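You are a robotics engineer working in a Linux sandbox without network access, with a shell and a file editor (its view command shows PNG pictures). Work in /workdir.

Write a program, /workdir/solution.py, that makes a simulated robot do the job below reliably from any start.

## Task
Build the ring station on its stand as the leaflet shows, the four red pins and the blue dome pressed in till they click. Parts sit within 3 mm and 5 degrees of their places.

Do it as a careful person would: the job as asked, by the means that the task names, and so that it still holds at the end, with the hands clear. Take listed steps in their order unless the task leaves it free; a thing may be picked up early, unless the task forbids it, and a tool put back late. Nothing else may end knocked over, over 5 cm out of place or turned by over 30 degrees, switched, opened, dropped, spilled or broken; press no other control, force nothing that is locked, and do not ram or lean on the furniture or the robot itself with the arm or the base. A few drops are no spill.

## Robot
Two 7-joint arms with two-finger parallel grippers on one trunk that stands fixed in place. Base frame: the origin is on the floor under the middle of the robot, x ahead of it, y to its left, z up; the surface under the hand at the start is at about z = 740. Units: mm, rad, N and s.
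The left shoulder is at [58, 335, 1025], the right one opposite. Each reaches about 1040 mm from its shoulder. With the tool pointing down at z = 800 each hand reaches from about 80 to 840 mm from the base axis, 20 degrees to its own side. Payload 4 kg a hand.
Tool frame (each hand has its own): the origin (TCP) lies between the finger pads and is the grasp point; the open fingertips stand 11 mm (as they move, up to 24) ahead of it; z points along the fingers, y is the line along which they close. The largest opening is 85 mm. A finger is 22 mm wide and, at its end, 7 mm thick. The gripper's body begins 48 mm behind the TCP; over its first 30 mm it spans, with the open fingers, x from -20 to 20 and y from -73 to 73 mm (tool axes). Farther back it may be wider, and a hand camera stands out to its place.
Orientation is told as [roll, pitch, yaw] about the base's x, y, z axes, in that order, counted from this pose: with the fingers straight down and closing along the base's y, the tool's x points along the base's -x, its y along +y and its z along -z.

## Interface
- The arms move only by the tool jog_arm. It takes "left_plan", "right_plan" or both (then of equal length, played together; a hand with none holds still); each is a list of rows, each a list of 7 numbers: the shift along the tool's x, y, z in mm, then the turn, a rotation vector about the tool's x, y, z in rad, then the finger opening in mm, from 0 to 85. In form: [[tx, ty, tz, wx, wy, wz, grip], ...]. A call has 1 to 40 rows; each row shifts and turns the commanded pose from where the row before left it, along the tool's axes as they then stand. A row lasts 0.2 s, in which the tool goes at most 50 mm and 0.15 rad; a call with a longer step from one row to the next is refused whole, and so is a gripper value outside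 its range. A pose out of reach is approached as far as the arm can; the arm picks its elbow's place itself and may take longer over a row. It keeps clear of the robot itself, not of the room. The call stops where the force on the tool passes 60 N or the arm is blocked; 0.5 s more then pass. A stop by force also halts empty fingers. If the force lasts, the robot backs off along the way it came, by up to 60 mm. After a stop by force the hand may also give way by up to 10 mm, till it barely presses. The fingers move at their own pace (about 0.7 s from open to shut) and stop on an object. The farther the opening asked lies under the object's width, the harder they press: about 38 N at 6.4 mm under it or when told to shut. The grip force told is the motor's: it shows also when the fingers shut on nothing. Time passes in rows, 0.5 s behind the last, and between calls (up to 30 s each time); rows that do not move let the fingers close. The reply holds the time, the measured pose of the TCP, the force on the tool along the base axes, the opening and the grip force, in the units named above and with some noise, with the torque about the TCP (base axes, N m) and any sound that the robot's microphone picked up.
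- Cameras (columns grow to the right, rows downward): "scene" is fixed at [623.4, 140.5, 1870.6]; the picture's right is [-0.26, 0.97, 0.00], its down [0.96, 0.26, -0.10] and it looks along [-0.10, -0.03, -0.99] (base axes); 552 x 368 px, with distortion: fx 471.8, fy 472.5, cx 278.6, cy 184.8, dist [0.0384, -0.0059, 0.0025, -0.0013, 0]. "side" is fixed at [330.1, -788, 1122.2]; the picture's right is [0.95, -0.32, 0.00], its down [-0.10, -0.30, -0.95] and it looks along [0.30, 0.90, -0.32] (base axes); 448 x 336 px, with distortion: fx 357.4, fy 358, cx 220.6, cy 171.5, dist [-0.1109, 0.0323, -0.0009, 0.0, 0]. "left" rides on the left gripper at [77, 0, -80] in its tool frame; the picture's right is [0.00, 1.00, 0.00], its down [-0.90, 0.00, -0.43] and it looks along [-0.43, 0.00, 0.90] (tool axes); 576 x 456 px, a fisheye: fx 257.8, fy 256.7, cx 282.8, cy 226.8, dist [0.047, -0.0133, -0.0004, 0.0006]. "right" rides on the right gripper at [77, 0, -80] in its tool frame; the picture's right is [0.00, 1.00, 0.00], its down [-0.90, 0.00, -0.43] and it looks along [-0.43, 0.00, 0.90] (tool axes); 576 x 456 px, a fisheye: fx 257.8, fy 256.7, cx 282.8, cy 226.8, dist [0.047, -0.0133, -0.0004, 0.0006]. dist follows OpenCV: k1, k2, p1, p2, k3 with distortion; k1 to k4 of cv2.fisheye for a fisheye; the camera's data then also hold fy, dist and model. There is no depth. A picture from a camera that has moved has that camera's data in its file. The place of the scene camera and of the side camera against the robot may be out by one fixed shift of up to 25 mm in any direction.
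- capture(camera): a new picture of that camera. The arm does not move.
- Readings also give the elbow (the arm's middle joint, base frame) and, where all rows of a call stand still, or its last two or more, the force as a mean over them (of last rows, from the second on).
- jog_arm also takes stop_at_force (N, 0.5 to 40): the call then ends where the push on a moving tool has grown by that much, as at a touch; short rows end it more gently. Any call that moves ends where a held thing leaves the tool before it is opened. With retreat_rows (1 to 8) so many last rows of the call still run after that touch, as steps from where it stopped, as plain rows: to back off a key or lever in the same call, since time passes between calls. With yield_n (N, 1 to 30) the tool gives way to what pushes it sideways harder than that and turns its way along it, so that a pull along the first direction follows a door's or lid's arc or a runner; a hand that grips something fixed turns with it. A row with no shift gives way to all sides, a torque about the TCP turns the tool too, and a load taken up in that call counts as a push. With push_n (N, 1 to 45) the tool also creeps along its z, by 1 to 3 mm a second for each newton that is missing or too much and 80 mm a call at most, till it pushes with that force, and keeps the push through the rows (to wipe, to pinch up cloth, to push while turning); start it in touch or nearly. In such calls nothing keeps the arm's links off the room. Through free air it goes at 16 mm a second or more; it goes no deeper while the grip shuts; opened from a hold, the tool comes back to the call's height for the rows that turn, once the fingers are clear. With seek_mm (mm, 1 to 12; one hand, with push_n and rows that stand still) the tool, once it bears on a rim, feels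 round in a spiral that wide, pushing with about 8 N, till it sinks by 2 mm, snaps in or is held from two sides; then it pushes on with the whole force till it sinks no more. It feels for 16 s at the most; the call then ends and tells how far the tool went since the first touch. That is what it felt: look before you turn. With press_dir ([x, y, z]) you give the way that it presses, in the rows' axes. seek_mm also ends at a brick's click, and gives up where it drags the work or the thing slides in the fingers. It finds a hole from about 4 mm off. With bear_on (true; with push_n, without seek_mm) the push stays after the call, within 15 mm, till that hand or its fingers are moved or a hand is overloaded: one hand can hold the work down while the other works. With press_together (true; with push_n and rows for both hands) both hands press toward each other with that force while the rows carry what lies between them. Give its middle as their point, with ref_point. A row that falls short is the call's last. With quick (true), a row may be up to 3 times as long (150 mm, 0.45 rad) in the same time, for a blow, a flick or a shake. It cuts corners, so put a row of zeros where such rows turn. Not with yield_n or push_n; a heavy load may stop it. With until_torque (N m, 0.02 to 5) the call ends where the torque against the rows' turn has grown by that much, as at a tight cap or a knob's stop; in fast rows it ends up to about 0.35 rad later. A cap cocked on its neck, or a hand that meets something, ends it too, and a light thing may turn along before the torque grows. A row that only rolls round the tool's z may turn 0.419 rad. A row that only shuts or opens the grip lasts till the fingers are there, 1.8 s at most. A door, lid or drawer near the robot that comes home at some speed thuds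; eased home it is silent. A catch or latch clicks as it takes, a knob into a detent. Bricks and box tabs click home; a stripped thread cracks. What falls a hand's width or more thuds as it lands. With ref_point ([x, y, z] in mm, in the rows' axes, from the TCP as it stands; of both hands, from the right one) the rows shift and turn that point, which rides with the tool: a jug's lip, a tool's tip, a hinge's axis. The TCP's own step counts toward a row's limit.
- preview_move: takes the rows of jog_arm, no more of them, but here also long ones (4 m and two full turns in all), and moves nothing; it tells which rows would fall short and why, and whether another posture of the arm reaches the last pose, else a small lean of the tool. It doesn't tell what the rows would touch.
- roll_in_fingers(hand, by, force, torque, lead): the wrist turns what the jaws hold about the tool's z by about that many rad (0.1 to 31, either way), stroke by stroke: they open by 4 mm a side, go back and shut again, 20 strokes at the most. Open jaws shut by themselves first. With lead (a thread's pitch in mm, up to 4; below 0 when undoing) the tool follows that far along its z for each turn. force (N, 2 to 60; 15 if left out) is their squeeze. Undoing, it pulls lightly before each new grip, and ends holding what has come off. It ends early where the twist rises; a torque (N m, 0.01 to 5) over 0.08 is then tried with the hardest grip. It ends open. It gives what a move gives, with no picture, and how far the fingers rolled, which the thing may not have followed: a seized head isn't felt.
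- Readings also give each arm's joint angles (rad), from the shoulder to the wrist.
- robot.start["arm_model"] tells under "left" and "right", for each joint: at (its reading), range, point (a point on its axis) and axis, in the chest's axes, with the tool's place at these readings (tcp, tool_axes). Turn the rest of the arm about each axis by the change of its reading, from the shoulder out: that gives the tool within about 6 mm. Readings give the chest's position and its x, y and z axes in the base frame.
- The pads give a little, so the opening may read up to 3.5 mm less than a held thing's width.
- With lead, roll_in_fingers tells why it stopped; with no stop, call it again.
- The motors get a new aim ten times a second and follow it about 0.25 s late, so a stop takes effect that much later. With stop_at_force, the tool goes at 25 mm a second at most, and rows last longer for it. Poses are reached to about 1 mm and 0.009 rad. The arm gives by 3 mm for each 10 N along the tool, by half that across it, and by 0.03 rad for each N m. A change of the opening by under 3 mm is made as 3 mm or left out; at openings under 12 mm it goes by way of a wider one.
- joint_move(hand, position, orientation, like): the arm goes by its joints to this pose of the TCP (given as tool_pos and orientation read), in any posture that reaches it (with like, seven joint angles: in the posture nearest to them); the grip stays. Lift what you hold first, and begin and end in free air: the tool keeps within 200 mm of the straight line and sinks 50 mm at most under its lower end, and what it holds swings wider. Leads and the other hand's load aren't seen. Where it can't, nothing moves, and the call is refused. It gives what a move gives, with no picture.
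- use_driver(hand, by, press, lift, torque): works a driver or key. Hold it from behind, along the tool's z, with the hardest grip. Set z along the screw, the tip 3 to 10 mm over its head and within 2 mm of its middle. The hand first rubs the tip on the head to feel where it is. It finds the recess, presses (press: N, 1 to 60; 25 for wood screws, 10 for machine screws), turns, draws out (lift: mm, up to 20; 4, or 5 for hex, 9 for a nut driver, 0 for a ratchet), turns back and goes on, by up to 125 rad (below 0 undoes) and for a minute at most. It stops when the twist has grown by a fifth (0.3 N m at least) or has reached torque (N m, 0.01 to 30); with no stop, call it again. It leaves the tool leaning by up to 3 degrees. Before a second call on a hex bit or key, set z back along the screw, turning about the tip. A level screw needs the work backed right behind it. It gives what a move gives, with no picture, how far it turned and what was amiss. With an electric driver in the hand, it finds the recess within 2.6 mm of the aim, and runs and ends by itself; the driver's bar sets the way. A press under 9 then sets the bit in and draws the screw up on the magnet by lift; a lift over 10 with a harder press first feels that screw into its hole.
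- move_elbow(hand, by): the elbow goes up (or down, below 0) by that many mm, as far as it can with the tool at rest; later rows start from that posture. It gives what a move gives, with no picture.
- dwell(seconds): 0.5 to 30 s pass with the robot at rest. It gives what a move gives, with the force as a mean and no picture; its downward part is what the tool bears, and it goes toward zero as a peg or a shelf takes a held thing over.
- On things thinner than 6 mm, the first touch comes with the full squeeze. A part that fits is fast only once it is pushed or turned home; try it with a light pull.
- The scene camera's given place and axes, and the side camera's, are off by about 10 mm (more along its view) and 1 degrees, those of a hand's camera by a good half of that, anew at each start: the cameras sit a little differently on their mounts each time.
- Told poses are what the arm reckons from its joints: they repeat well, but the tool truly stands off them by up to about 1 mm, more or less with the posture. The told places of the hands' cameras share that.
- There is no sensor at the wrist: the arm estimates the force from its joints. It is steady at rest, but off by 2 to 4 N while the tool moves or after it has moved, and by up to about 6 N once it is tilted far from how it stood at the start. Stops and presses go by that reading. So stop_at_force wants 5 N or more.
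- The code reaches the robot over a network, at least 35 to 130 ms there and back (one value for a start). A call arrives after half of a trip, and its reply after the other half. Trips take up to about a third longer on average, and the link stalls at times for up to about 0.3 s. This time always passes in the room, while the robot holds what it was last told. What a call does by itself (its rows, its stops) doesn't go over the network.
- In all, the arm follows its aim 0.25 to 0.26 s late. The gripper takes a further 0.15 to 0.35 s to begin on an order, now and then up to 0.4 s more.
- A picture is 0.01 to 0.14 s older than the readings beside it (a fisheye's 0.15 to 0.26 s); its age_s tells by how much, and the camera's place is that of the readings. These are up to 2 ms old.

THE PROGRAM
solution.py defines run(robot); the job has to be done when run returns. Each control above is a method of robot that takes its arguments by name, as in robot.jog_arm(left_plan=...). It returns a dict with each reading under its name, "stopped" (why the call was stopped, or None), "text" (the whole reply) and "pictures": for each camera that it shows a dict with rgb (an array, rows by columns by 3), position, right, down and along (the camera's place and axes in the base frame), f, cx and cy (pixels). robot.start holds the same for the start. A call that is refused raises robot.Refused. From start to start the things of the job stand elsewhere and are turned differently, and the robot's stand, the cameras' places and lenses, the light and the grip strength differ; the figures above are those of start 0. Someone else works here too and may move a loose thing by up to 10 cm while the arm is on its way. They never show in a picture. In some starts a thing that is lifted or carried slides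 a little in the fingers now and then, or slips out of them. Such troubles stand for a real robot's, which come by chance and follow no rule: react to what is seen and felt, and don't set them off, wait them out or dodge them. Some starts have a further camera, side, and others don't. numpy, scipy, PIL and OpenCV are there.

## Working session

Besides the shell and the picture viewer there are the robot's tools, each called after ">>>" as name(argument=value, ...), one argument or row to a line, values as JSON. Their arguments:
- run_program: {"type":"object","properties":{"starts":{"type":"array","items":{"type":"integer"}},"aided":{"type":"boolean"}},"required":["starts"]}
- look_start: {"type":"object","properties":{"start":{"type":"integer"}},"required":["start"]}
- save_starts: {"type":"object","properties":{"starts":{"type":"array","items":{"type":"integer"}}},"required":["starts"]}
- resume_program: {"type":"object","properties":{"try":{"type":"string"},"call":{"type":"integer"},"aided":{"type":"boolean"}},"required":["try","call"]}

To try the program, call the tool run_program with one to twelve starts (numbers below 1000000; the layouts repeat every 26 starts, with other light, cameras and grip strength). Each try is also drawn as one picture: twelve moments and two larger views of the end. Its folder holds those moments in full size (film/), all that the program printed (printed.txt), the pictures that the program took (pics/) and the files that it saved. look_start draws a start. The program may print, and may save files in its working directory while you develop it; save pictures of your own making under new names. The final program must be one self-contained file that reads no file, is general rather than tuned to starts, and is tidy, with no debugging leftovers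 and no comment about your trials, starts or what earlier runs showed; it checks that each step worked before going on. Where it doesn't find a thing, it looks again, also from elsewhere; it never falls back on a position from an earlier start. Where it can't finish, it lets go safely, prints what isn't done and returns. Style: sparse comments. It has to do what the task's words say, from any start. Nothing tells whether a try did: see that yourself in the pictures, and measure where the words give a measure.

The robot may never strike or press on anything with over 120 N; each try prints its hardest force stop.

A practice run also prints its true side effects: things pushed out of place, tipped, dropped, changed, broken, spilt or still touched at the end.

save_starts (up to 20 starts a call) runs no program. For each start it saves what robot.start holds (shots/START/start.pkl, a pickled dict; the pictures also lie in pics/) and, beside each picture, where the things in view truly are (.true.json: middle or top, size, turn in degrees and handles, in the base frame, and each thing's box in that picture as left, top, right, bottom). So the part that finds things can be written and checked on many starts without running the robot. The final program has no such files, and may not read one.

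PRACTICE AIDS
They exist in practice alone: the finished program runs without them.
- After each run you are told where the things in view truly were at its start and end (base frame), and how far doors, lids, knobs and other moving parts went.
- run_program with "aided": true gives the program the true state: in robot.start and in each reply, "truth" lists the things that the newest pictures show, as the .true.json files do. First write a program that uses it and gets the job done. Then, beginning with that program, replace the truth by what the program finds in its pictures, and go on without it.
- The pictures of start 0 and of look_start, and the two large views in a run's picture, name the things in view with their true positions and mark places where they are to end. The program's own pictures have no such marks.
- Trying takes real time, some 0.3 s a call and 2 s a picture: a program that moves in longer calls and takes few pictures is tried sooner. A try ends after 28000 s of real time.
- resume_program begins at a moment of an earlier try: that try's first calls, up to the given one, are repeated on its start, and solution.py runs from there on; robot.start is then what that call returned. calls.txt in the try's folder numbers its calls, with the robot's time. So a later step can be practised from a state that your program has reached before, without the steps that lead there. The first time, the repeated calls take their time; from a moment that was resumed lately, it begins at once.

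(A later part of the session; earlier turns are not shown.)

```bash
cd /workdir && sed -n 520,1010p final.py
```

```text
    for view in views[::2]:
        places, ways, _ = shape.seen_from(carry(inv(T), view.pose[:3, 3]))
        some = np.linspace(0, len(places) - 1, 200).astype(int)
        across = unit(view.project(carry(T, places[some] + ways[some])) - view.project(carry(T, places[some])))
        across = across[:, 0] ** 2 - across[:, 1] ** 2, 2 * across[:, 0] * across[:, 1]
        du, dv = view.slopes
        tensor = np.dstack([(dv * dv - du * du).sum(2), -2 * (du * dv).sum(2)])
        tensor = cv2.GaussianBlur(tensor / ((du * du + dv * dv).sum(2, keepdims=True) + 0.035 ** 2), (0, 0), 2)
        for row, P in zip(votes, turned):
            pixels = view.project(carry(P, places[some]) + shifts[:, None])
            column, line = np.clip(pixels, 0, view.size - 1).astype(int).transpose(2, 0, 1)
            row += ((tensor[line, column] * np.transpose(across)).sum(2) * view.framed(pixels)).sum(1)
    best = np.argsort(-votes.max(0))[:10]
    return [pose(shifts[i]) @ turned[votes[:, i].argmax()] for i in best]


# ---------------------------------------------------------------- the kit
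# Heights are in the stand's frame, whose origin is the middle of the plate's top.

BRICK, RING, SOCKET = 12.8, 80.0, np.radians(34)
BOARD, TABLE, SEAT, POST_TIP, STUD_TIP = -12.8, -21.8, 19.2, 46.2, 65.6
PIN_SHAFT, PIN_HEAD, DRUM_HIGH, DOME_HIGH = 33.0, 12.8, 25.6, 22.6
BOARD_MIDDLE, BOARD_HALF = np.array([5.0, 0.0]), np.array([150.0, 420.0])
TABLE_SPAN = np.array([[-425.0, -600.0], [380.0, 600.0]])
QUARTERS = np.arange(4) * TURN / 4


def stand_shape():
    shape = Shape().prism(rectangle(192, 192), BOARD, 0)
    for angle in (np.arange(8) + 0.5) * TURN / 8:
        shape.lathe([(7.8, 0), (7.8, SEAT), (2.4, SEAT), (2.4, POST_TIP - 2), (1.6, POST_TIP), (0, POST_TIP)],
                    polar(RING, angle), 24)
    for at in polar(RING, QUARTERS + SOCKET):
        shape.lathe([(7.9, 0), (7.9, SEAT), (0, SEAT)], at, 24).hole(at + SEAT * Z, 2.5)
    shape.lathe([(11.9, 0), (11.9, SEAT), (0, SEAT)]).prism(rectangle(7.8, 7.8), SEAT, 57.3)
    return shape.lathe([(2.4, 57.3), (2.4, STUD_TIP - 1), (1.5, STUD_TIP), (0, STUD_TIP)], facets=24)


def beam_shape(pin_hole):
    half = np.radians(44.8)
    outline = np.vstack([circle(88, 60, -half, half), circle(72, 54, half, -half)])
    shape = Shape().prism(outline - [RING, 0], 0, BRICK)
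    for at in polar(RING, [-TURN / 16, TURN / 16, pin_hole]) - RING * X:
        shape.hole(at + BRICK * Z, 2.75).hole(at, 2.75, -1)
    return shape


def cross_shape():
    arm = np.array([[12, -12, 0], [12, -8, 0], [68, -8, 0], [68, 8, 0], [12, 8, 0]])
    shape = Shape().prism(np.vstack([arm @ rot(a * Z).T for a in QUARTERS])[:, :2], 0, BRICK)
    for turn in (rot(a * Z) for a in QUARTERS):
        shape.edge(spaced([4.2, -4, BRICK], [4.2, 4, BRICK], 1) @ turn.T, turn @ Y, Z, Z, True)
    return shape


def drum_shape():
    shape = Shape(1.5).lathe([(0, 0), (20, 0), (20, DRUM_HIGH), (0, DRUM_HIGH)], facets=48)
    for height in (9.4, 16.2):
        shape.ring(height * Z, 20, (1, 0), (1, 0))
    return shape.hole(DRUM_HIGH * Z, 5.7).hole(0 * Z, 5.7, -1)


def dome_shape():
    cap = circle(1, 11, 0, TURN / 4) * [15.8, 11.4] + [0, DOME_HIGH - 11.4]
    return Shape(1.5).lathe([(0, 0), (15.8, 0), *cap], facets=48)


def pin_shape():
    return Shape(1.2).lathe([(0, -PIN_SHAFT), (1.2, -PIN_SHAFT), (2.5, 2.6 - PIN_SHAFT), (2.5, 0),
                             (6.9, 0), (6.9, PIN_HEAD), (0, PIN_HEAD)])


def scenery():
    """Surface points of the pin block, of the leaflet and of the board's top."""
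    rim = box_points(np.array([[*(BOARD_MIDDLE - BOARD_HALF), BOARD, *(BOARD_MIDDLE + BOARD_HALF), BOARD]]), 2)
    block = Shape(2).prism(rectangle(92, 92) + [75, -335], BOARD, 23).skin
    leaflet = Shape(3).prism(rectangle(345, 424) + [172, 0], -2, 0).skin
    return block, carry(pose([158, 0, -18], rot(-0.955 * Y)), leaflet), rim


# ---------------------------------------------------------------- the gripper

CAMERA = pose([77, 0, -80], np.column_stack([Y, unit([-0.902, 0, -0.4316]), unit([-0.4316, 0, 0.902])]))


def fingertip(opening):
    return np.sqrt(57 ** 2 - (opening / 2 - 6.3) ** 2) - 33


def finger_boxes(opening):
    tip, side = fingertip(opening), opening / 2
    one = np.array([[-11, side, tip - 38, 11, side + 7.5, tip],
                    [-8, side + 7, tip - 38, 8, side + 13, tip - 9],
                    [-14, side + 1, tip - 62, 14, side + 32, tip - 39],
                    [-20, side, -60, 20, side + 16, tip - 42],
                    [-20, 0, -85, 20, max(66, side + 31), -48]])
    return np.vstack([one, one[:, [0, 4, 2, 3, 1, 5]] * [1, -1, 1, 1, -1, 1]])


def hand_boxes(opening):
    return np.vstack([finger_boxes(opening), [[-38, -45, -140, 38, 45, -72], [-48, -48, -330, 88, 48, -138],
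                                              [58, -16, -108, 102, 16, -68], [-62, -25, -125, -30, 25, -80]]])


def box_points(boxes, gap):
    points = []
    for box in boxes:
        ticks = [np.linspace(a, b, int((b - a) / gap) + 2) for a, b in zip(box[:3], box[3:])]
        grid = np.stack(np.meshgrid(*ticks), -1).reshape(-1, 3)
        points.append(grid[((grid == box[:3]) | (grid == box[3:])).any(1)])
    return np.vstack(points)


@functools.lru_cache(None)
def hand_points(opening):
    boxes = hand_boxes(opening)
    return np.vstack([box_points(boxes[[0, 1, 5, 6]], 2.5), box_points(boxes, 9)])


def body_points(opening, kind=None, held=None):
    hand = hand_points(int(np.clip(opening, 0, 85)))
    return np.vstack([hand, carry(held, kind.shape.skin[::3])]) if kind else hand


class Ground:
    """Height map, in 1 mm cells, of the table and what is on it."""
    CORNER, SIZE = np.array([100, -800]), (1100, 1600)

    def __init__(self, heights):
        self.heights = heights

    @classmethod
    def bare(cls, stand):
        grid = np.moveaxis(np.indices(cls.SIZE), 0, -1) + cls.CORNER
        local = (grid - stand[:2, 3]) @ stand[:2, :2]
        on_board = (np.abs(local - BOARD_MIDDLE) < BOARD_HALF).all(-1)
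        in_wall = (local > TABLE_SPAN[1] - 20).any(-1)
        return cls(np.float32(stand[2, 3] + np.where(on_board, BOARD, TABLE) + 1000 * in_wall))

    def cells(self, points):
        cells = np.clip(np.round(points[..., :2] - self.CORNER), 0, np.array(self.SIZE) - 1).astype(int)
        return cells[..., 0], cells[..., 1]

    def under(self, points):
        return self.heights[self.cells(points)]

    def plus(self, things, margin):
        """With these things (their surface points) on it, widened by the margin."""
        heights = self.heights.copy()
        disc = cv2.getStructuringElement(cv2.MORPH_ELLIPSE, (2 * margin + 1,) * 2)
        for points in things:
            cells = np.array(self.cells(points))
            low, high = np.maximum(cells.min(1) - margin, 0), cells.max(1) + margin + 1
            patch = heights[low[0]:high[0], low[1]:high[1]]
            layer = np.zeros_like(patch)
            np.maximum.at(layer, tuple(cells - low[:, None]), points[:, 2])
            np.maximum(patch, cv2.dilate(layer, disc), out=patch)
        return Ground(heights)

    def gap(self, points):
        """How far the points could sink."""
        return float((points[:, 2] - self.under(points)).min())


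# ---------------------------------------------------------------- kinds of parts

PLAIN, RED, BLUE = range(3)
# How far off a part's pose may be, by the way it rests.
FLAT, TIPPED, LODGED = (4, 4, 0.8, 0.015, 0.015, 0.15), (4, 4, 3, 0.1, 0.1, 0.15), (2, 2, 1, 0.03, 0.03, 0.03)


class Grasp:
    """The hand's pose on a part. A makeshift grasp only serves to move the part to a better spot."""

    def __init__(self, shape, tips, cost, makeshift=False):
        x, y, z = carry(inv(tips), shape.skin).T
        pinched = y[(abs(x) < 12) & (z < 1)]
        self.width, self.cost, self.makeshift = np.ptp(pinched), cost, makeshift
        self.pose = tips @ pose([0, pinched.min() + self.width / 2, -fingertip(min(self.width, 85))])


def leaning(point, across, pitch, bias=10):
    """Fingertips that close along `across` and lean by `pitch`, with their lowest corner by `point`."""
    axes = rot(pitch * across) @ np.column_stack([np.cross(Z, across), across, -Z])
    return pose(point + 11 * abs(np.sin(pitch)) * Z - bias * pitch * np.cos(pitch) * np.cross(across, Z), axes)


def leanings(*pitches):
    """Each pitch to both sides, with the camera on either side."""
    return list(itertools.product(sorted({*pitches, *(-pitch for pitch in pitches)}), (1, -1)))


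def all_round(shape, pinches):
    """Makeshift grasps from all sides, for parts that have fallen; a pinch is a middle, an axis and a width."""
    grasps = []
    for (middle, across, width), flip, angle, depth in itertools.product(
            pinches, (1, -1), np.arange(20) * TURN / 20, (5, 0)):
        along = rot(angle * across) @ (X if across[2] else Z)
        tips = pose(middle + depth * along, np.column_stack([flip * np.cross(across, along), flip * across, along]))
        grasp = Grasp(shape, tips, 1 - depth / 5, True)
        if grasp.width < width + 3.5:
            grasps.append(grasp)
    return sorted(grasps, key=lambda grasp: grasp.cost)


class Kind:
    """A sort of part: its looks, how it may be taken and where it goes."""

    def __init__(self, name, shape, paint, order, places, entry, grasps, pinches, lying=np.eye(4), proud=0.0):
        self.name, self.shape, self.paint, self.order, self.places = name, shape, paint, order, places
        self.grasps = sorted((grasp for grasp in grasps if grasp.width < 60), key=lambda grasp: grasp.cost)
        self.rescues = all_round(shape, pinches)
        self.turns = [spin(TURN * i / order * Z) for i in range(order)]
        self.entry, self.proud, self.clicks = entry, proud, paint != PLAIN
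        self.count, self.leeway = len(places), 2.5 if lying[2, 2] < 0.5 else 4.5
        self.lying = raised(lying, -carry(lying, shape.skin)[:, 2].min())
        self.reach, self.middle = np.linalg.norm(shape.skin, axis=1).max(), shape.skin.mean(0)
        self.flip = pose(2 * self.middle[2] * Z, rot(np.pi * X))
        upright = self.lying[2, 2] > 0.9
        self.yaws = [0.0] if upright and order > 4 else np.arange(0, TURN / (order if upright else 1), TURN / 48)

    def tilt(self, T):
        """By what angle a part in this pose is off the way it should lie."""
        return abs(np.arccos(np.clip(T[2, 2], -1, 1)) - np.arccos(self.lying[2, 2]))

    def attitudes(self):
        """All orientations, finely spaced, but for those that look the same."""
        step = 0.22 if self.order <= 4 else 0.26
        for tip in np.linspace(0, np.pi / 2, 8) if self.paint == PLAIN else np.linspace(0, np.pi, 13):
            twists = np.arange(0, TURN / self.order, step / max(np.sin(tip), 1e-3)) if self.order <= 4 else [0]
            for twist, yaw in itertools.product(twists, np.arange(0, TURN, 0.13 if self.reach > 50 else 0.2)):
                yield rot(yaw * Z) @ rot(tip * X) @ rot(twist * Z)


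def beam_kind(name, pin_hole, bearing, height):
    shape = beam_shape(pin_hole)
    grasps = [Grasp(shape, leaning(polar(RING, angle, 2) - RING * X, flip * polar(1, angle), pitch),
                    3 * abs(angle) + 4 * pitch ** 2)
              for angle in (0, -0.14, 0.14, -0.6, 0.6) for pitch, flip in leanings(0, 0.3, 0.55, 0.75)]
    pinches = [(polar(RING, angle, BRICK / 2) - RING * X, across, width) for angle in np.arange(-3, 4) * 0.21
               for across, width in ((polar(1, angle), 16), (Z, BRICK))]
    places = [pose(polar(RING, angle, height), rot(angle * Z)) for angle in QUARTERS + bearing]
    kind = Kind(name, shape, PLAIN, 1, places, POST_TIP - height, grasps, pinches)
    kind.pin_hole = pin_hole
    return kind


def pin_kind():
    shape, lying = pin_shape(), spin(-TURN / 4 * Y)
    head = np.array([-PIN_HEAD / 2, 0, -5.2])
    grasps = [Grasp(shape, inv(lying) @ leaning(head, flip * Y, pitch, 14), pitch ** 2)
              for pitch, flip in leanings(0, 0.35, 0.6, 0.78, 0.95)]
    holds = [(0, head + along * X, 1.5, (0, 0.35, 0.6)) for along in (-8, 8, 21, 32, 40)]
    for skew, cost in ((0, 1.5), (0.25, 2), (-0.25, 2), (0.7, 3), (-0.7, 3), (1.1, 2), (-1.1, 2)):
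        holds += [(TURN / 4 + skew, head + polar(aside, skew + TURN / 4) + 12 * X * (abs(skew) < 0.5),
                   cost + abs(aside) / 7, (0, 0.3, 0.55)) for aside in (0, -8, 8)]
    grasps += [Grasp(shape, inv(lying) @ leaning(point, flip * polar(1, TURN / 4 + skew), pitch, 14),
                     cost + pitch ** 2, True)
               for skew, point, cost, pitches in holds for pitch, flip in leanings(*pitches)]
    pinches = [(PIN_HEAD / 2 * Z, Y, 14), (-15 * Z, Y, 5), (-26 * Z, Y, 5)]
    sockets = [pose(at) for at in polar(RING, QUARTERS + SOCKET, SEAT + 2 * BRICK)]
    return Kind("red pin", shape, RED, 24, sockets, PIN_SHAFT, grasps, pinches, lying, 14)


def cross_kind():
    shape = cross_shape()
    grasps = [Grasp(shape, leaning(np.array([along, 0, 2]), flip * Y, pitch), 4 * pitch ** 2 + along / 30 + (flip < 0))
              for along in (30, 50) for pitch, flip in leanings(0, 0.3, 0.5)]
    pinches = [(np.array([along, 0, BRICK / 2]), across, 16) for along in (35, 58) for across in (Y, Z)]
    return Kind("spoke cross", shape, PLAIN, 4, [pose(SEAT * Z)], STUD_TIP - SEAT, grasps, pinches)


def round_kind(name, shape, paint, height, entry, held_at):
    grasps = [Grasp(shape, leaning(held_at * Z, Y, pitch), 4 * pitch ** 2)
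              for pitch, flip in leanings(0, 0.25, 0.45, 0.65, 0.85) if flip > 0]
    size = np.ptp(shape.skin, axis=0)
    middles = [(aside, 0, held_at + 6) for aside in (0, -7, 7)] + [(0, 0, size[2] - 8)]
    pinches = [(np.array(middle), Y, size[1]) for middle in middles]
    pinches += [(np.array([aside, 0, size[2] / 2]), Z, size[2]) for aside in ((8, 12) if paint == PLAIN else (0,))]
    kind = Kind(name, shape, paint, 16, [pose(height * Z)], entry, grasps, pinches)
    kind.turns += [turn @ kind.flip for turn in kind.turns if paint == PLAIN]
    return kind


def make_kinds():
    """In the order of the leaflet's steps."""
    return [beam_kind("grey beam", SOCKET - TURN / 8, TURN / 8, SEAT),
            beam_kind("white beam", SOCKET, 0, SEAT + BRICK),
            pin_kind(),
            cross_kind(),
            round_kind("drum", drum_shape(), PLAIN, SEAT + BRICK, STUD_TIP - SEAT - BRICK, 5),
            round_kind("blue dome", dome_shape(), BLUE, SEAT + BRICK + DRUM_HIGH, 8, 2)]


class Part:
    def __init__(self, kind, T, spread=TIPPED):
        self.kind, self.pose, self.spread = kind, T, spread
        self.fast = not kind.clicks

    @property
    def middle(self):
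        return carry(self.pose, self.kind.middle)

    @property
    def skin(self):
        return carry(self.pose, self.kind.shape.skin)


# ---------------------------------------------------------------- the work cell

CALIBRATION_POSES = [(-2.1, 0.1), (-0.8, 0.4), (0.5, -0.35), (1.8, 0), (1, 0.2), (0, -0.2), (-1.3, 0)]
PARKED = np.array([320, 390, 940])
SURVEY_POINTS = [(70, 210), (130, 410), (-70, 420), (-250, 330), (-230, 100)]


class Cell:
    """Both arms, the stand, and what is known to lie around."""

    def __init__(self, robot):
        self.robot = robot
        self.arms = [Arm(robot, "left"), Arm(robot, "right")]
        self.shape, self.bench, self.slid = stand_shape(), None, np.eye(4)
        block, self.leaflet, self.board = scenery()
        self.scenery = np.vstack([block, self.leaflet])
        self.placed, self.loose, self.gone = [], [], []
        self.floor = self.skyline = None

    @property
    def stand(self):
        """The stand is loose: `bench` is its first pose, `slid` how it has moved since."""
        return self.bench @ self.slid

    @property
    def fixed(self):
        return np.vstack([carry(self.stand, self.shape.skin), carry(self.bench, self.scenery)])

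    def built(self, without=None):
        """Surface points of each part on the stand."""
        return [carry(self.stand, part.skin) for part in self.placed if part is not without]

    def snap(self, arm):
        arm.pause()
        view = View(self.robot.capture(camera=arm.side)["pictures"][arm.side], arm.mount)
        view.tool = view.told @ inv(CAMERA)
        view.balance = arm.balance
        view.cover(carry(view.tool, box_points(finger_boxes(max(arm.opening, 0)), 1.5)))
        if self.bench is not None:
            view.cover(carry(self.bench, self.scenery))
        return view

    def find_stand(self, view):
        """The stand in one view, by its four red sockets."""
        red, green, blue = np.moveaxis(view.rgb, 2, 0)
        mask = (red > 2 * green + 5) & (red > 2 * blue) & (red > 50)
        _, _, stats, middles = cv2.connectedComponentsWithStats(np.uint8(mask))
        rays = view.rays(middles[1:][stats[1:, 4] > 12].reshape(-1, 2))
        rays = rays[rays[:, 2] < -0.3]
        eye, rays = view.pose[:3, 3], rays / -rays[:, 2:]
        guesses = []
        for a, b in itertools.permutations(rays, 2):
            height = RING * np.sqrt(2) / np.linalg.norm(b - a)
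            middle = (a + b) / 2 + np.cross(Z, b - a) / 2
            yaw = wrap(heading(a - middle) - SOCKET, TURN / 4)
            sockets = middle * height + polar(RING, QUARTERS + SOCKET + yaw)
            miss = np.linalg.norm(sockets[:, None] - rays * height, axis=2).min(1)
            if abs(eye[2] - height - 775) < 45 and (miss < 10).sum() >= 3:
                guesses.append((np.minimum(miss, 12).sum(), pose(eye + middle * height - 13 * Z, rot(yaw * Z))))
        guesses.sort(key=first)
        fits = [Fit([view], self.shape, T, [6, 6, 8, 0.02, 0.02, 0.04], (12, 7, 4, 3)) for _, T in guesses[:5]]
        best = max(fits, key=score_of, default=None)
        return best if best and best.score > 0.45 else None

    def hide_behind(self, view, without=None):
        for skin in self.built(without):
            view.cover(skin)

    def stand_in(self, views, without=None):
        """The stand's pose as these views show it, and the beams and the cross on it."""
        shape = self.shape.joined([(part.kind.shape, part.pose) for part in self.placed
                                   if part is not without and part.kind.order <= 4])
        spread = (3, 3, 0.7, 0.003, 0.003, 0.02)
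        fit = max((Fit(views, shape, self.stand, spread, (6, 4, 3), pose(shift) @ self.stand)
                   for shift in [0 * X, *polar(4, np.arange(6) * TURN / 6)]), key=score_of)
        if fit.score < 0.45:
            guesses = shifted_poses(views, shape, self.stand)
            far = max((Fit(views, shape, T, spread, (8, 5, 3)) for T in guesses), key=score_of)
            if far.score > max(fit.score + 0.05, 0.42) and far.count > 200:
                fit = far
        if fit.score < 0.35:
            return self.stand
        moved = offset(self.stand, fit.pose) * [1, 1, 0, 0, 0, 1]
        self.slid = inv(self.bench) @ nudged(self.stand, moved)
        if np.linalg.norm(moved) > 3:
            self.chart()
        return fit.pose

    def locate_stand(self):
        views = [View(self.robot.start["pictures"][arm.side]) for arm in self.arms]
        fits = [fit for fit in map(self.find_stand, views) if fit]
        for arm, y in itertools.product(self.arms, (220, 120)):
            if not fits:
                T = hand_pose([560, y * arm.sign, 1000], np.pi)
                arm.swing(T, arm.chain.posture(T))
                fits = [fit for fit in [self.find_stand(self.snap(arm))] if fit]
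        if not fits:
            raise Trouble("the stand is not to be seen")
        self.settle_on(max(fits, key=score_of).pose)

    def settle_on(self, stand):
        """Takes this as the stand's pose, with the table level under it."""
        self.bench = pose(stand[:3, 3], rot(heading(stand[:3, 0]) * Z))
        self.floor = Ground.bare(self.bench)
        self.chart()

    def chart(self):
        """Works out the heights that a travelling hand has to clear."""
        roof = carry(self.bench, box_points(np.array([[-85, -85, 70, 85, 85, 70]]), 10))
        unknown = [roof + (point - self.bench[:3, 3]) * [1, 1, 0] + (25 if self.near_stand(point) else -30) * Z
                   for point in self.gone]
        lying = [part.skin for part in self.loose]
        self.skyline = self.floor.plus([self.fixed, roof, *self.built(), *lying, *unknown], 20)
        self.skyline.heights = np.maximum(self.skyline.heights, self.stand[2, 3] + BOARD + DRUM_HIGH)

    def near_stand(self, point):
        return np.linalg.norm((point - self.stand[:3, 3])[:2]) < 170

    def at_stand(self, part):
        """Does the part lie on the stand or against it?"""
        return (np.abs(carry(inv(self.stand), part.skin)[:, :2]).max(1) < 97).any()

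    def aloft(self, body, T, room=12):
        """T, raised till these points of the hand and its load clear everything."""
        return raised(T, max(0, room - self.skyline.gap(carry(T, body))))

    def lifted(self, arm, room=12):
        """The hand's pose, raised clear of what stands on the table."""
        return raised(arm.aim, np.clip(room - self.skyline.gap(carry(arm.aim, arm.body())), 0, 180))

    def regroup(self, arm):
        """Brings the hand to open air, in the usual posture."""
        hub = hand_pose([450, self.stand[1, 3] / 2 + 230 * arm.sign, 980], np.pi)
        usual = arm.chain.posture(hub)
        arm.line(self.lifted(arm, 40))
        if arm.swing(hub, usual, 2 * (arm.q[5] > 0.3)):
            return
        arm.line(pose(hub[:3, 3] + [30, 0, 40], arm.aim[:3, :3]))
        bent = np.r_[arm.q[:5], max(arm.q[5], 0.5), arm.q[6]]
        arm.swing(arm.chain.forward(bent)[0], bent)
        arm.swing(hub, usual, 3)

    def travel(self, arm, T, detour=True):
        """Up, across and down to T: in a straight line if the wrist turns little, else by the joints."""
        body = arm.body()
        ends = [self.lifted(arm), self.aloft(body, T)]
        near, far = ends
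        for _ in range(4):
            near, far = arm.chain.drawn_in(near), arm.chain.drawn_in(far)
            start, goal = arm.chain.solve(near, arm.q[2]), arm.chain.posture(far)
            if goal is None or start is None or arm.q[5] < 0:
                break
            start[6] = arm.q[6] + wrap(start[6] - arm.q[6])
            straight = np.abs(goal - arm.q)[[2, 4, 6]].max() < 0.6 and arm.q[5] > 0.2
            way = between(near, far, 25) if straight else \
                [arm.chain.forward(start + share * (goal - start))[0] for share in np.linspace(0, 1, 25)]
            lack = 8 - min(self.skyline.gap(carry(P, body)) for P in way + [far])
            if lack > 200:
                break
            if lack > 0:
                near, far = raised(near, lack + 6), raised(far, lack + 6)
                continue
            if straight:
                done = arm.through(ends[0], near, far, ends[1], T)
            else:
                done = arm.through(ends[0], near) and arm.swing(far, goal) and arm.through(ends[1], T)
            if done:
                return
            if arm.stopped:
                raise Trouble(f"a move was stopped: {arm.stopped}")
            break
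        if not detour:
            raise Trouble("found no way to a pose")
        self.regroup(arm)
        self.travel(arm, T, False)

    def make_way(self, arm):
        """Parks the other arm, and goes by the stand's pose as this one measured it."""
        self.park(self.arms[arm is self.arms[0]])
        if arm.stand is not None:
            self.settle_on(arm.stand)

    def park(self, arm):
```

```bash
cd /workdir && sed -n 1010,1430p final.py
```

```text
    def park(self, arm):
        spot = PARKED * [1, arm.sign, 1]
        if np.linalg.norm(arm.aim[:3, 3] - spot) > 20:
            turn = np.clip(-arm.sign * arm.q[6], -2.4, 2.4)
            self.travel(arm, hand_pose(spot, heading(arm.chain.shoulder - spot) + turn))

    def vantage(self, arm, point, distance, turns=(0, 0.8, -0.8, 1.6, -1.6), sway=0.0):
        """The handiest pose from which the camera sees the point from about that far."""
        away = unit((point - arm.chain.shoulder) * [1, 1, 0])
        options = []
        for turn, lean, back in itertools.product(turns, (0, 0.2, 0.4), (0, 30, 60, 100, 160)):
            T = hand_pose((0, 0, 0), heading(-away) + turn, lean * np.cross(away, Z) + sway * away)
            T[:3, 3] = point - carry(T @ CAMERA, distance * Z) - back * away
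            T = self.aloft(arm.body(), T)
            slant = np.linalg.norm(unit(carry(T @ CAMERA, 0 * Z) - point)[:2])
            options.append((slant + back / 200 + 0.15 * np.linalg.norm(offset(arm.aim, T)[3:]), T))
        for _, T in sorted(options, key=first):
            if arm.chain.slack(T) > 15 and arm.chain.posture(T) is not None:
                return T
        raise Trouble("no place to look from")

    def look(self, arm, point, distance, **options):
        self.travel(arm, self.vantage(arm, np.array(point, float), distance, **options))
        return self.snap(arm)

    def calibrate(self, arm):
        """Finds how the camera truly sits on the hand, from several views of the stand."""
        seen = []
        for turn, sway in CALIBRATION_POSES:
            view = self.look(arm, self.stand[:3, 3] + 15 * Z, 205, turns=[turn * arm.sign], sway=sway * arm.sign)
            fit = self.find_stand(view)
            if fit:
                seen.append((view, inv(view.pose) @ fit.pose))
            if len(seen) < 4:
                continue

            def misses(x):
                mount, stand = nudged(np.eye(4), x[:6]), nudged(self.stand, x[6:])
                return np.ravel([offset(stand, view.told @ mount @ relative) / [0.3, 0.3, 0.3, 0.002, 0.002, 0.002]
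                                 for view, relative in seen])
            answer = least_squares(misses, np.zeros(12), loss="soft_l1", x_scale=[1, 1, 1, 0.01, 0.01, 0.01] * 2)
            if np.sort(np.abs(answer.fun).reshape(-1, 6).max(1))[3] < 2.5:
                arm.mount = nudged(np.eye(4), answer.x[:6])
                arm.stand = nudged(self.stand, answer.x[6:])
                self.settle_on(arm.stand)
                views, plate = [view for view, _ in seen], carry(arm.stand, polar(45, np.arange(40)))
                for view in views:
                    view.pose = view.told @ arm.mount
                arm.balance += np.median(np.vstack([view.tints(plate[view.sees(plate)]) for view in views]), 0)
                return views
        raise Trouble(f"the {arm.side} camera could not be calibrated")


# ---------------------------------------------------------------- finding parts

def tints_on(views, part):
    """The tints of the part's surface wherever the views show it."""
    skin, found = part.skin, [np.zeros((0, 3))]
    for view in views:
        own = view.depths(skin, 1)
        inner = cv2.erode(np.uint8(cv2.erode(own, np.ones((2, 2))) < 1e4), np.ones((2, 2)))
        shown = skin[view.sees(skin, np.where(inner, np.minimum(view.depth, own - 7), 0))]
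        found.append(view.tints(shown))
    return np.vstack(found)


def shaft_redness(views, T, ways):
    """How red the views are along a pin's shaft, for each way in which it might point from the head."""
    points = carry(T, PIN_HEAD / 2 * Z) + ways[:, None] * np.linspace(12, 34, 8)[:, None]
    seen = np.array([view.sees(points) for view in views])
    red = np.array([paints(view.tints(points.reshape(-1, 3)))[:, RED] for view in views]).reshape(seen.shape)
    return ((red * seen).sum((0, 2)) + 1) / (seen.sum((0, 2)) + 2)


def swivelled(views, T):
    """A pin's pose, turned about its head till the shaft lies where the views are red."""
    ways = np.vstack([polar(np.cos(rise), np.arange(0, TURN, 0.12 / np.cos(rise)), np.sin(rise))
                      for rise in np.linspace(-1.5, 1.5, 26)])
    way = ways[shaft_redness(views, T, ways).argmax()]
    across = unit(np.cross(way, Z))
    return pose(carry(T, PIN_HEAD / 2 * Z) + PIN_HEAD / 2 * way, np.column_stack([across, np.cross(across, way), -way]))


def verdict(views, kind, fit):
    """How well a fit explains the views, by edges and by colour."""
    tints = tints_on(views, Part(kind, fit.pose))
    if len(tints) < 10 or fit.count < 20:
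        return 0.0
    painted = paints(tints)[:, kind.paint].mean()
    if kind.paint == RED:
        painted = min(painted, shaft_redness(views, fit.pose, -fit.pose[None, :3, 2])[0])
    return fit.score * float(ramp(painted, 0.1, 0.45))


def best_views(views, point, most=3):
    def slant(view):
        ray = view.pose[:3, 3] - point
        return np.linalg.norm(ray) * (np.linalg.norm(ray) / ray[2]) ** 2 * (1 if view.sees(point) else 2)
    views = sorted((view for view in views if view.framed(view.project(point))), key=slant)
    return [view for view in views[:most] if slant(view) < 2.5 * slant(views[0])]


class Overview:
    """The paints on the table from above, put together from some views."""
    CELL = 2.5

    def __init__(self, views, cell):
        self.views, self.floor = views, cell.floor
        ticks = [np.arange(low, high, self.CELL) for low, high in zip(*(cell.stand[:2, 3] + TABLE_SPAN))]
        self.grid = np.dstack([*np.meshgrid(*ticks, indexing="ij"), np.zeros([len(t) for t in ticks])])
        self.grid[..., 2] = cv2.GaussianBlur(np.minimum(cell.floor.under(self.grid), cell.stand[2, 3]), (0, 0), 3) + 11
        self.paints, total = np.zeros_like(self.grid), np.full(self.grid.shape[:2], 1e-12)
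        for view in views:
            hidden = np.minimum(view.depth, view.depths(cell.fixed)) - 9
            hidden[view.depths(carry(cell.bench, cell.leaflet)) < 1e4] = 0
            ray = view.pose[:3, 3] - self.grid
            distance = np.linalg.norm(ray, axis=2)
            shown = ray[..., 2] > 0.5 * distance
            shown[shown] = view.sees(self.grid[shown], hidden)
            weight = (ray[shown, 2] / distance[shown]) ** 8 / distance[shown] ** 2
            self.paints[shown] += weight[:, None] * paints(view.tints(self.grid[shown]))
            total[shown] += weight
        self.paints = np.float32(self.paints / total[..., None])
        self.erase(carry(cell.stand, cell.shape.skin))

    def footprint(self, points, corner, size, widen=1):
        cells = np.round((points[:, :2] - corner) / self.CELL).astype(int)
        mask = np.zeros(size, np.uint8)
        mask[tuple(np.clip(cells, 0, np.array(size) - 1).T)] = 1
        return cv2.dilate(mask, np.ones((widen, widen), np.uint8)) > 0

    def erase(self, points):
        self.paints[self.footprint(points, self.grid[0, 0, :2], self.grid.shape[:2], 5)] = 0

    def hints(self, kind, lying):
        """Poses at which the paint has the part's outline, the likeliest first."""
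        half = int(kind.reach / self.CELL) + 5
        paint, poses, answers = self.paints[..., kind.paint], [], []
        for yaw in kind.yaws:
            poses.append(spin(yaw * Z) @ lying)
            inside, near, far = (self.footprint(carry(poses[-1], kind.shape.skin), -half * self.CELL,
                                                (2 * half + 1,) * 2, widen) for widen in (1, 3, 7))
            stencil = inside / inside.sum() - (far ^ near) / (far ^ near).sum()
            answers.append(cv2.filter2D(paint, -1, np.float32(stencil)))
        best, which = np.max(answers, 0), np.argmax(answers, 0)
        peaks = np.argwhere((best > 0.25) & (best == cv2.dilate(best, np.ones((7, 7), np.uint8))))
        for i, j in sorted(peaks, key=lambda peak: -best[tuple(peak)])[:24]:
            T = pose(self.grid[i, j]) @ poses[which[i, j]]
            covered = self.footprint(carry(T, kind.shape.skin), self.grid[0, 0, :2], self.grid.shape[:2])
            if self.paints[covered, kind.paint].mean() > 0.25:
                yield T

    def resting(self, kind, T):
        """The ways in which the part may rest there: flat, or tipped over the board's edge."""
        skin = carry(T, kind.shape.skin)
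        under = self.floor.under(skin)
        if np.ptp(under) < 1:
            return [(raised(T, -self.floor.gap(skin)), FLAT)]
        slope = np.linalg.lstsq(skin[:, :2] - skin[:, :2].mean(0), under - under.mean(), rcond=None)[0]
        axis = np.cross(unit([*slope, 0]), Z)
        tipped = [nudged(T, np.r_[0, 0, 0, angle * axis]) for angle in (0, 0.15, 0.35)]
        return [(raised(P, -self.floor.gap(carry(P, kind.shape.skin))), TIPPED) for P in tipped]

    def find(self, kind):
        """Yields parts of this outline, each with the views that show it."""
        for hint in self.hints(kind, kind.lying):
            views = best_views(self.views, hint[:3, 3])
            fit, spread = max(((Fit(views, kind.shape, T, spread, (8, 5, 3)), spread)
                               for T, spread in self.resting(kind, hint)), key=lambda pair: pair[0].score)
            part = Part(kind, fit.pose, spread)
            if kind.tilt(part.pose) < 0.55 and verdict(views, kind, fit) > 0.45:
                self.erase(part.skin)
                yield part, views

    def blots(self, kind):
        """Spots with paint of this kind that no known part accounts for, the largest first."""
        paint = cv2.GaussianBlur(self.paints[..., kind.paint], (0, 0), 2 if kind.paint == RED else 3.5)
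        peaks = (paint > 0.25) & (paint == cv2.dilate(paint, np.ones((31, 31), np.uint8)))
        return list(self.grid[peaks][np.argsort(-paint[peaks])])


def likely_poses(views, kind, point, floor):
    """Poses near the point, in any attitude, at which the part would cast the views' strange edges."""
    cell, size, ways = 3.0, np.array([100, 100, 42]), 8
    corner = np.r_[point[:2] - size[:2] * cell / 2, floor.heights.min()]
    grid = corner + cell * np.moveaxis(np.indices(size), 0, -1)
    above = grid[..., 2] > floor.under(grid) - cell
    strides, pad = np.array([size[1] * size[2], size[2], 1]), int(kind.reach / cell + 5) * size[1] * size[2]

    def way_of(angle):
        return np.round(angle / np.pi * ways).astype(int) % ways

    evidence = []
    for view in views:
        rays, angles, worth = view.strange_edges(kind.paint)
        eye, volume = view.pose[:3, 3], np.zeros((ways, *size), np.float32)
        for z in corner[2] + cell * np.arange(size[2]):
            cells = np.round((eye + rays * (z - eye[2]) / np.minimum(rays[:, 2:], -0.05) - corner) / cell).astype(int)
            inside = ((cells >= 0) & (cells < size)).all(1)
            np.maximum.at(volume, (way_of(angles[inside]), *cells[inside].T), worth[inside])
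        for axis in range(3):
            volume = np.maximum(volume, 0.55 * np.maximum(np.roll(volume, 1, axis), np.roll(volume, -1, axis)))
        evidence.append(np.pad(np.uint8(15.9 * volume * above).reshape(ways, -1), ((0, 0), (pad, pad))))
    outline = Shape()
    outline.edges = kind.shape.edges[::len(kind.shape.edges) // 170]
    found = []
    for R in kind.attitudes():
        votes = np.zeros(size.prod(), np.uint16)
        for view, volume in zip(views, evidence):
            ray = unit(point - view.pose[:3, 3])
            places, directions, _ = outline.seen_from(kind.middle - 220 * ray @ R)
            some = np.linspace(0, len(places) - 1, 16).astype(int)
            shifts = pad + np.round((places[some] - kind.middle) @ R.T / cell).astype(int) @ strides
            part = np.zeros(len(votes), np.uint8)
            for way, shift in zip(way_of(level_heading(ray, directions[some] @ R.T)), shifts):
                part += volume[way, shift:shift + len(part)]
            votes += part
        best = votes.argmax()
        found.append((votes[best], pose(grid.reshape(-1, 3)[best] - R @ kind.middle, R)))
    poses, marks = [], np.zeros((0, 12, 3))
    for _, T in sorted(found, key=first, reverse=True)[:600]:
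        mark = carry(T, kind.shape.skin[np.linspace(0, len(kind.shape.skin) - 1, 12).astype(int)])
        if (np.linalg.norm(marks - mark, axis=2).max(1) > kind.reach / 6).all():
            poses.append(T)
            marks = np.vstack([marks, [mark]])
    return poses[:40]


def hole_depth(views, T, angle):
    """How much darker a beam's upper face is at that angle than beside it."""
    face = np.sign(T[2, 2])
    points = carry(T, polar(RING, angle + np.array([0, -0.075, 0.075]), BRICK * (face > 0)) - RING * X)
    shades = [view.tints(points)[:, 2] for view in views
              if view.sees(points).all() and face * unit(view.pose[:3, 3] - points[0]) @ T[:3, 2] > 0.3]
    return np.median([min(shade[1:]) - shade[0] for shade in shades] or [0])


def right_side(views, kind, T):
    """A beam's pose, turned over if its pin hole shows on the other side."""
    mirrored = hole_depth(views, T, -kind.pin_hole) - hole_depth(views, T, kind.pin_hole)
    return T @ kind.flip if mirrored > 0.2 else T


class Stock(Cell):
    """Keeps track of the loose parts."""

    def __init__(self, robot):
        super().__init__(robot)
        self.kinds = make_kinds()

    def missing(self, kind):
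        held = [arm.part for arm in self.arms if arm.part]
        return max(0, kind.count - sum(part.kind is kind for part in self.loose + self.placed + held))

    def wanted(self):
        """The outlines to look for; both beams have the same."""
        grey, white, pin, cross, drum, dome = self.kinds
        return [kind for kind in (cross, grey, drum, dome, pin)
                if self.missing(kind) or kind is grey and self.missing(white)]

    def enter(self, part, views):
        """Lists a part that these views show."""
        grey, white = self.kinds[:2]
        if part.kind is grey:
            blueness, _, light = np.median(tints_on(views, part), 0)
            holes = [max(hole_depth(views, part.pose, side * kind.pin_hole) for side in (1, -1))
                     for kind in (grey, white)]
            if holes[1] - holes[0] + light - 3 * blueness > 0.7 or part.spread is LODGED and not self.missing(grey):
                part.kind = white
            part.pose = right_side(views, part.kind, part.pose)
        if self.missing(part.kind):
            self.loose.append(part)

    def overview(self, views):
        overview = Overview(views, self)
        for part in self.loose:
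            overview.erase(part.skin)
        return overview

    def take_stock(self, views):
        """Adds the lying parts in these views that are not known yet."""
        if self.wanted():
            overview = self.overview(views)
            for kind in self.wanted():
                for part, shown in overview.find(kind):
                    self.enter(part, shown)
        self.chart()

    def lose(self, point):
        self.gone.append(np.array(point))
        self.chart()

    def doubt(self, part):
        """Forgets what was known of a part, so that it is looked for anew."""
        if part in self.placed:
            self.placed.remove(part)
            self.lose(carry(self.stand, part.middle))
        else:
            self.loose.remove(part)
            self.lose(part.middle)

    def track(self, view):
        """Measures the loose parts near the camera anew; notices those that were moved."""
        for part in list(self.loose):
            distance = np.linalg.norm(part.middle - view.pose[:3, 3])
            if distance > 260 or view.sees(part.skin).mean() < 0.6:
                continue
            guess = raised(part.pose, -self.floor.gap(part.skin) * (part.spread is FLAT))
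            fit = Fit([view], part.kind.shape, guess, part.spread, (8, 5, 3))
            if max(verdict([view], part.kind, fit), fit.score - 0.2) < (0.2 if part.spread is LODGED else 0.4):
                self.doubt(part)
            elif distance < 210:
                part.pose = fit.pose
        self.take_stock([view])

    def sweep(self, arm, points):
        self.make_way(arm)
        return [self.look(arm, carry(self.stand, [x, y * arm.sign, -5]), 290, turns=[0]) for x, y in points]

    def survey(self):
        """Finds the stand, calibrates both cameras on it and looks over the table."""
        self.locate_stand()
        views = []
        for arm in self.arms[::-1]:
            self.make_way(arm)
            views += self.calibrate(arm) + self.sweep(arm, SURVEY_POINTS)
        self.take_stock(views)

    def circle_round(self, point, twist):
        """Views of the point from four sides, with the known things' edges set aside."""
        arm = min(self.arms, key=lambda arm: np.linalg.norm(point - arm.chain.shoulder))
        self.make_way(arm)
        views = [self.look(arm, point, 215, turns=[turn, 0.7 * turn]) for turn in np.array([-2, -0.7, 0.7, 2]) + twist]
        for view in views:
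            self.hide_behind(view)
        if self.near_stand(point):
            self.stand_in(views)
        for view in views:
            view.explain(self.shape, self.stand)
            for part in self.placed:
                view.explain(part.kind.shape, self.stand @ part.pose)
            for part in self.loose:
                view.explain(part.kind.shape, part.pose)
            view.ignore(carry(self.bench, self.leaflet))
            view.cover(carry(self.stand, self.shape.skin))
        return views

    def open_places(self, kind):
        taken = [part.pose[:3, 3] for part in self.placed if part.kind is kind]
        return [place for place in kind.places if not any(np.allclose(place[:3, 3], at, atol=1) for at in taken)]

    def rummage(self, views, kind, point):
        """A part near the point, however it has come to rest; None if none is seen."""
        solid = self.floor.plus([self.fixed, *(part.skin for part in self.loose)], 1)
        roof, support = self.floor.plus(self.built(), 1), solid.plus(self.built(), 1)

        def weighed(start):
            fit = Fit(views, kind.shape, start, (3, 3, 3, 0.12, 0.12, 0.12), (7, 4, 3))
            skin = carry(fit.pose, kind.shape.skin)
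            bulk = skin[kind.shape.skin[:, 2] >= 0]
            height = bulk[:, 2] + 2
            buried = (height < solid.under(bulk)) | (height > self.stand[2, 3] + SEAT + 2) & (height < roof.under(bulk))
            shown = min(1, fit.count / (30 * len(views)))
            likely = shown * ramp(buried.mean(), 0.4, 0.2) * ramp(support.gap(skin), 9, 4)
            return likely * verdict(views, kind, fit), likely * fit.score, fit.pose

        starts = likely_poses(views, kind, point, self.floor)
        if self.near_stand(point):
            places = self.open_places(kind) or self.open_places(self.kinds[1])
            starts += [raised(self.stand @ place, proud) for place in places for proud in {0, kind.proud}]
        found = [weighed(T) for T in starts]
        if kind.paint == RED:
            found += [weighed(swivelled(views, T)) for *_, T in sorted(found, key=lambda one: -one[1])[:6]]
        score, _, T = max(found, key=first)
        return Part(kind, T, LODGED) if score > 0.4 else None

    def level(self, part):
        """Takes a part that seems to lie flat and free as lying exactly so."""
        kind, skin = part.kind, part.skin
        if (kind.tilt(part.pose) < (0.3 if kind.paint == BLUE else 0.1) and not self.at_stand(part)
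                and np.ptp(self.floor.under(skin)) < 1 and -4 < self.floor.gap(skin) < 2.5):
            axis = np.abs(kind.lying[2, ::2]).argmin() * 2
            T = spin((heading(part.pose[:3, axis]) - heading(kind.lying[:3, axis])) * Z) @ kind.lying
            T = pose(part.middle - carry(T, kind.middle)) @ T
            part.pose, part.spread = raised(T, -self.floor.gap(carry(T, kind.shape.skin))), FLAT

    def look_round(self, point, twist):
        """Looks closely for missing parts near the point."""
        views = self.circle_round(point, twist)
        for kind in self.wanted():
            part = self.rummage(views, kind, point) or next((part for part, _ in self.overview(views).find(kind)), None)
            if part and np.linalg.norm((part.middle - point)[:2]) > 60:
                views, point = self.circle_round(part.middle, twist), part.middle
                part = self.rummage(views, kind, point)
            if part:
                self.level(part)
                self.enter(part, views)
        self.take_stock(views)

    def search(self, kind, again):
        """Looks for missing parts: where they were last seen, then for this kind all over the table."""
        twist = 0.3 * (again % 3 - 1)
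        while self.gone:
            if self.wanted():
                self.look_round(self.gone[-1], twist)
            self.gone.pop()
        blots = [self.stand[:3, 3] + 15 * Z]
        for arm in self.arms:
            if self.missing(kind):
                views = self.sweep(arm, SURVEY_POINTS + polar(45, 2.1 * again)[:2])
                self.take_stock(views)
                blots = self.overview(views).blots(kind)[:2] + blots
        for point in blots:
            if self.missing(kind):
                self.look_round(point, -twist)
        self.chart()


# ---------------------------------------------------------------- planning

Reach = collections.namedtuple("Reach", "cost arm grasp site turn tool opening")
```

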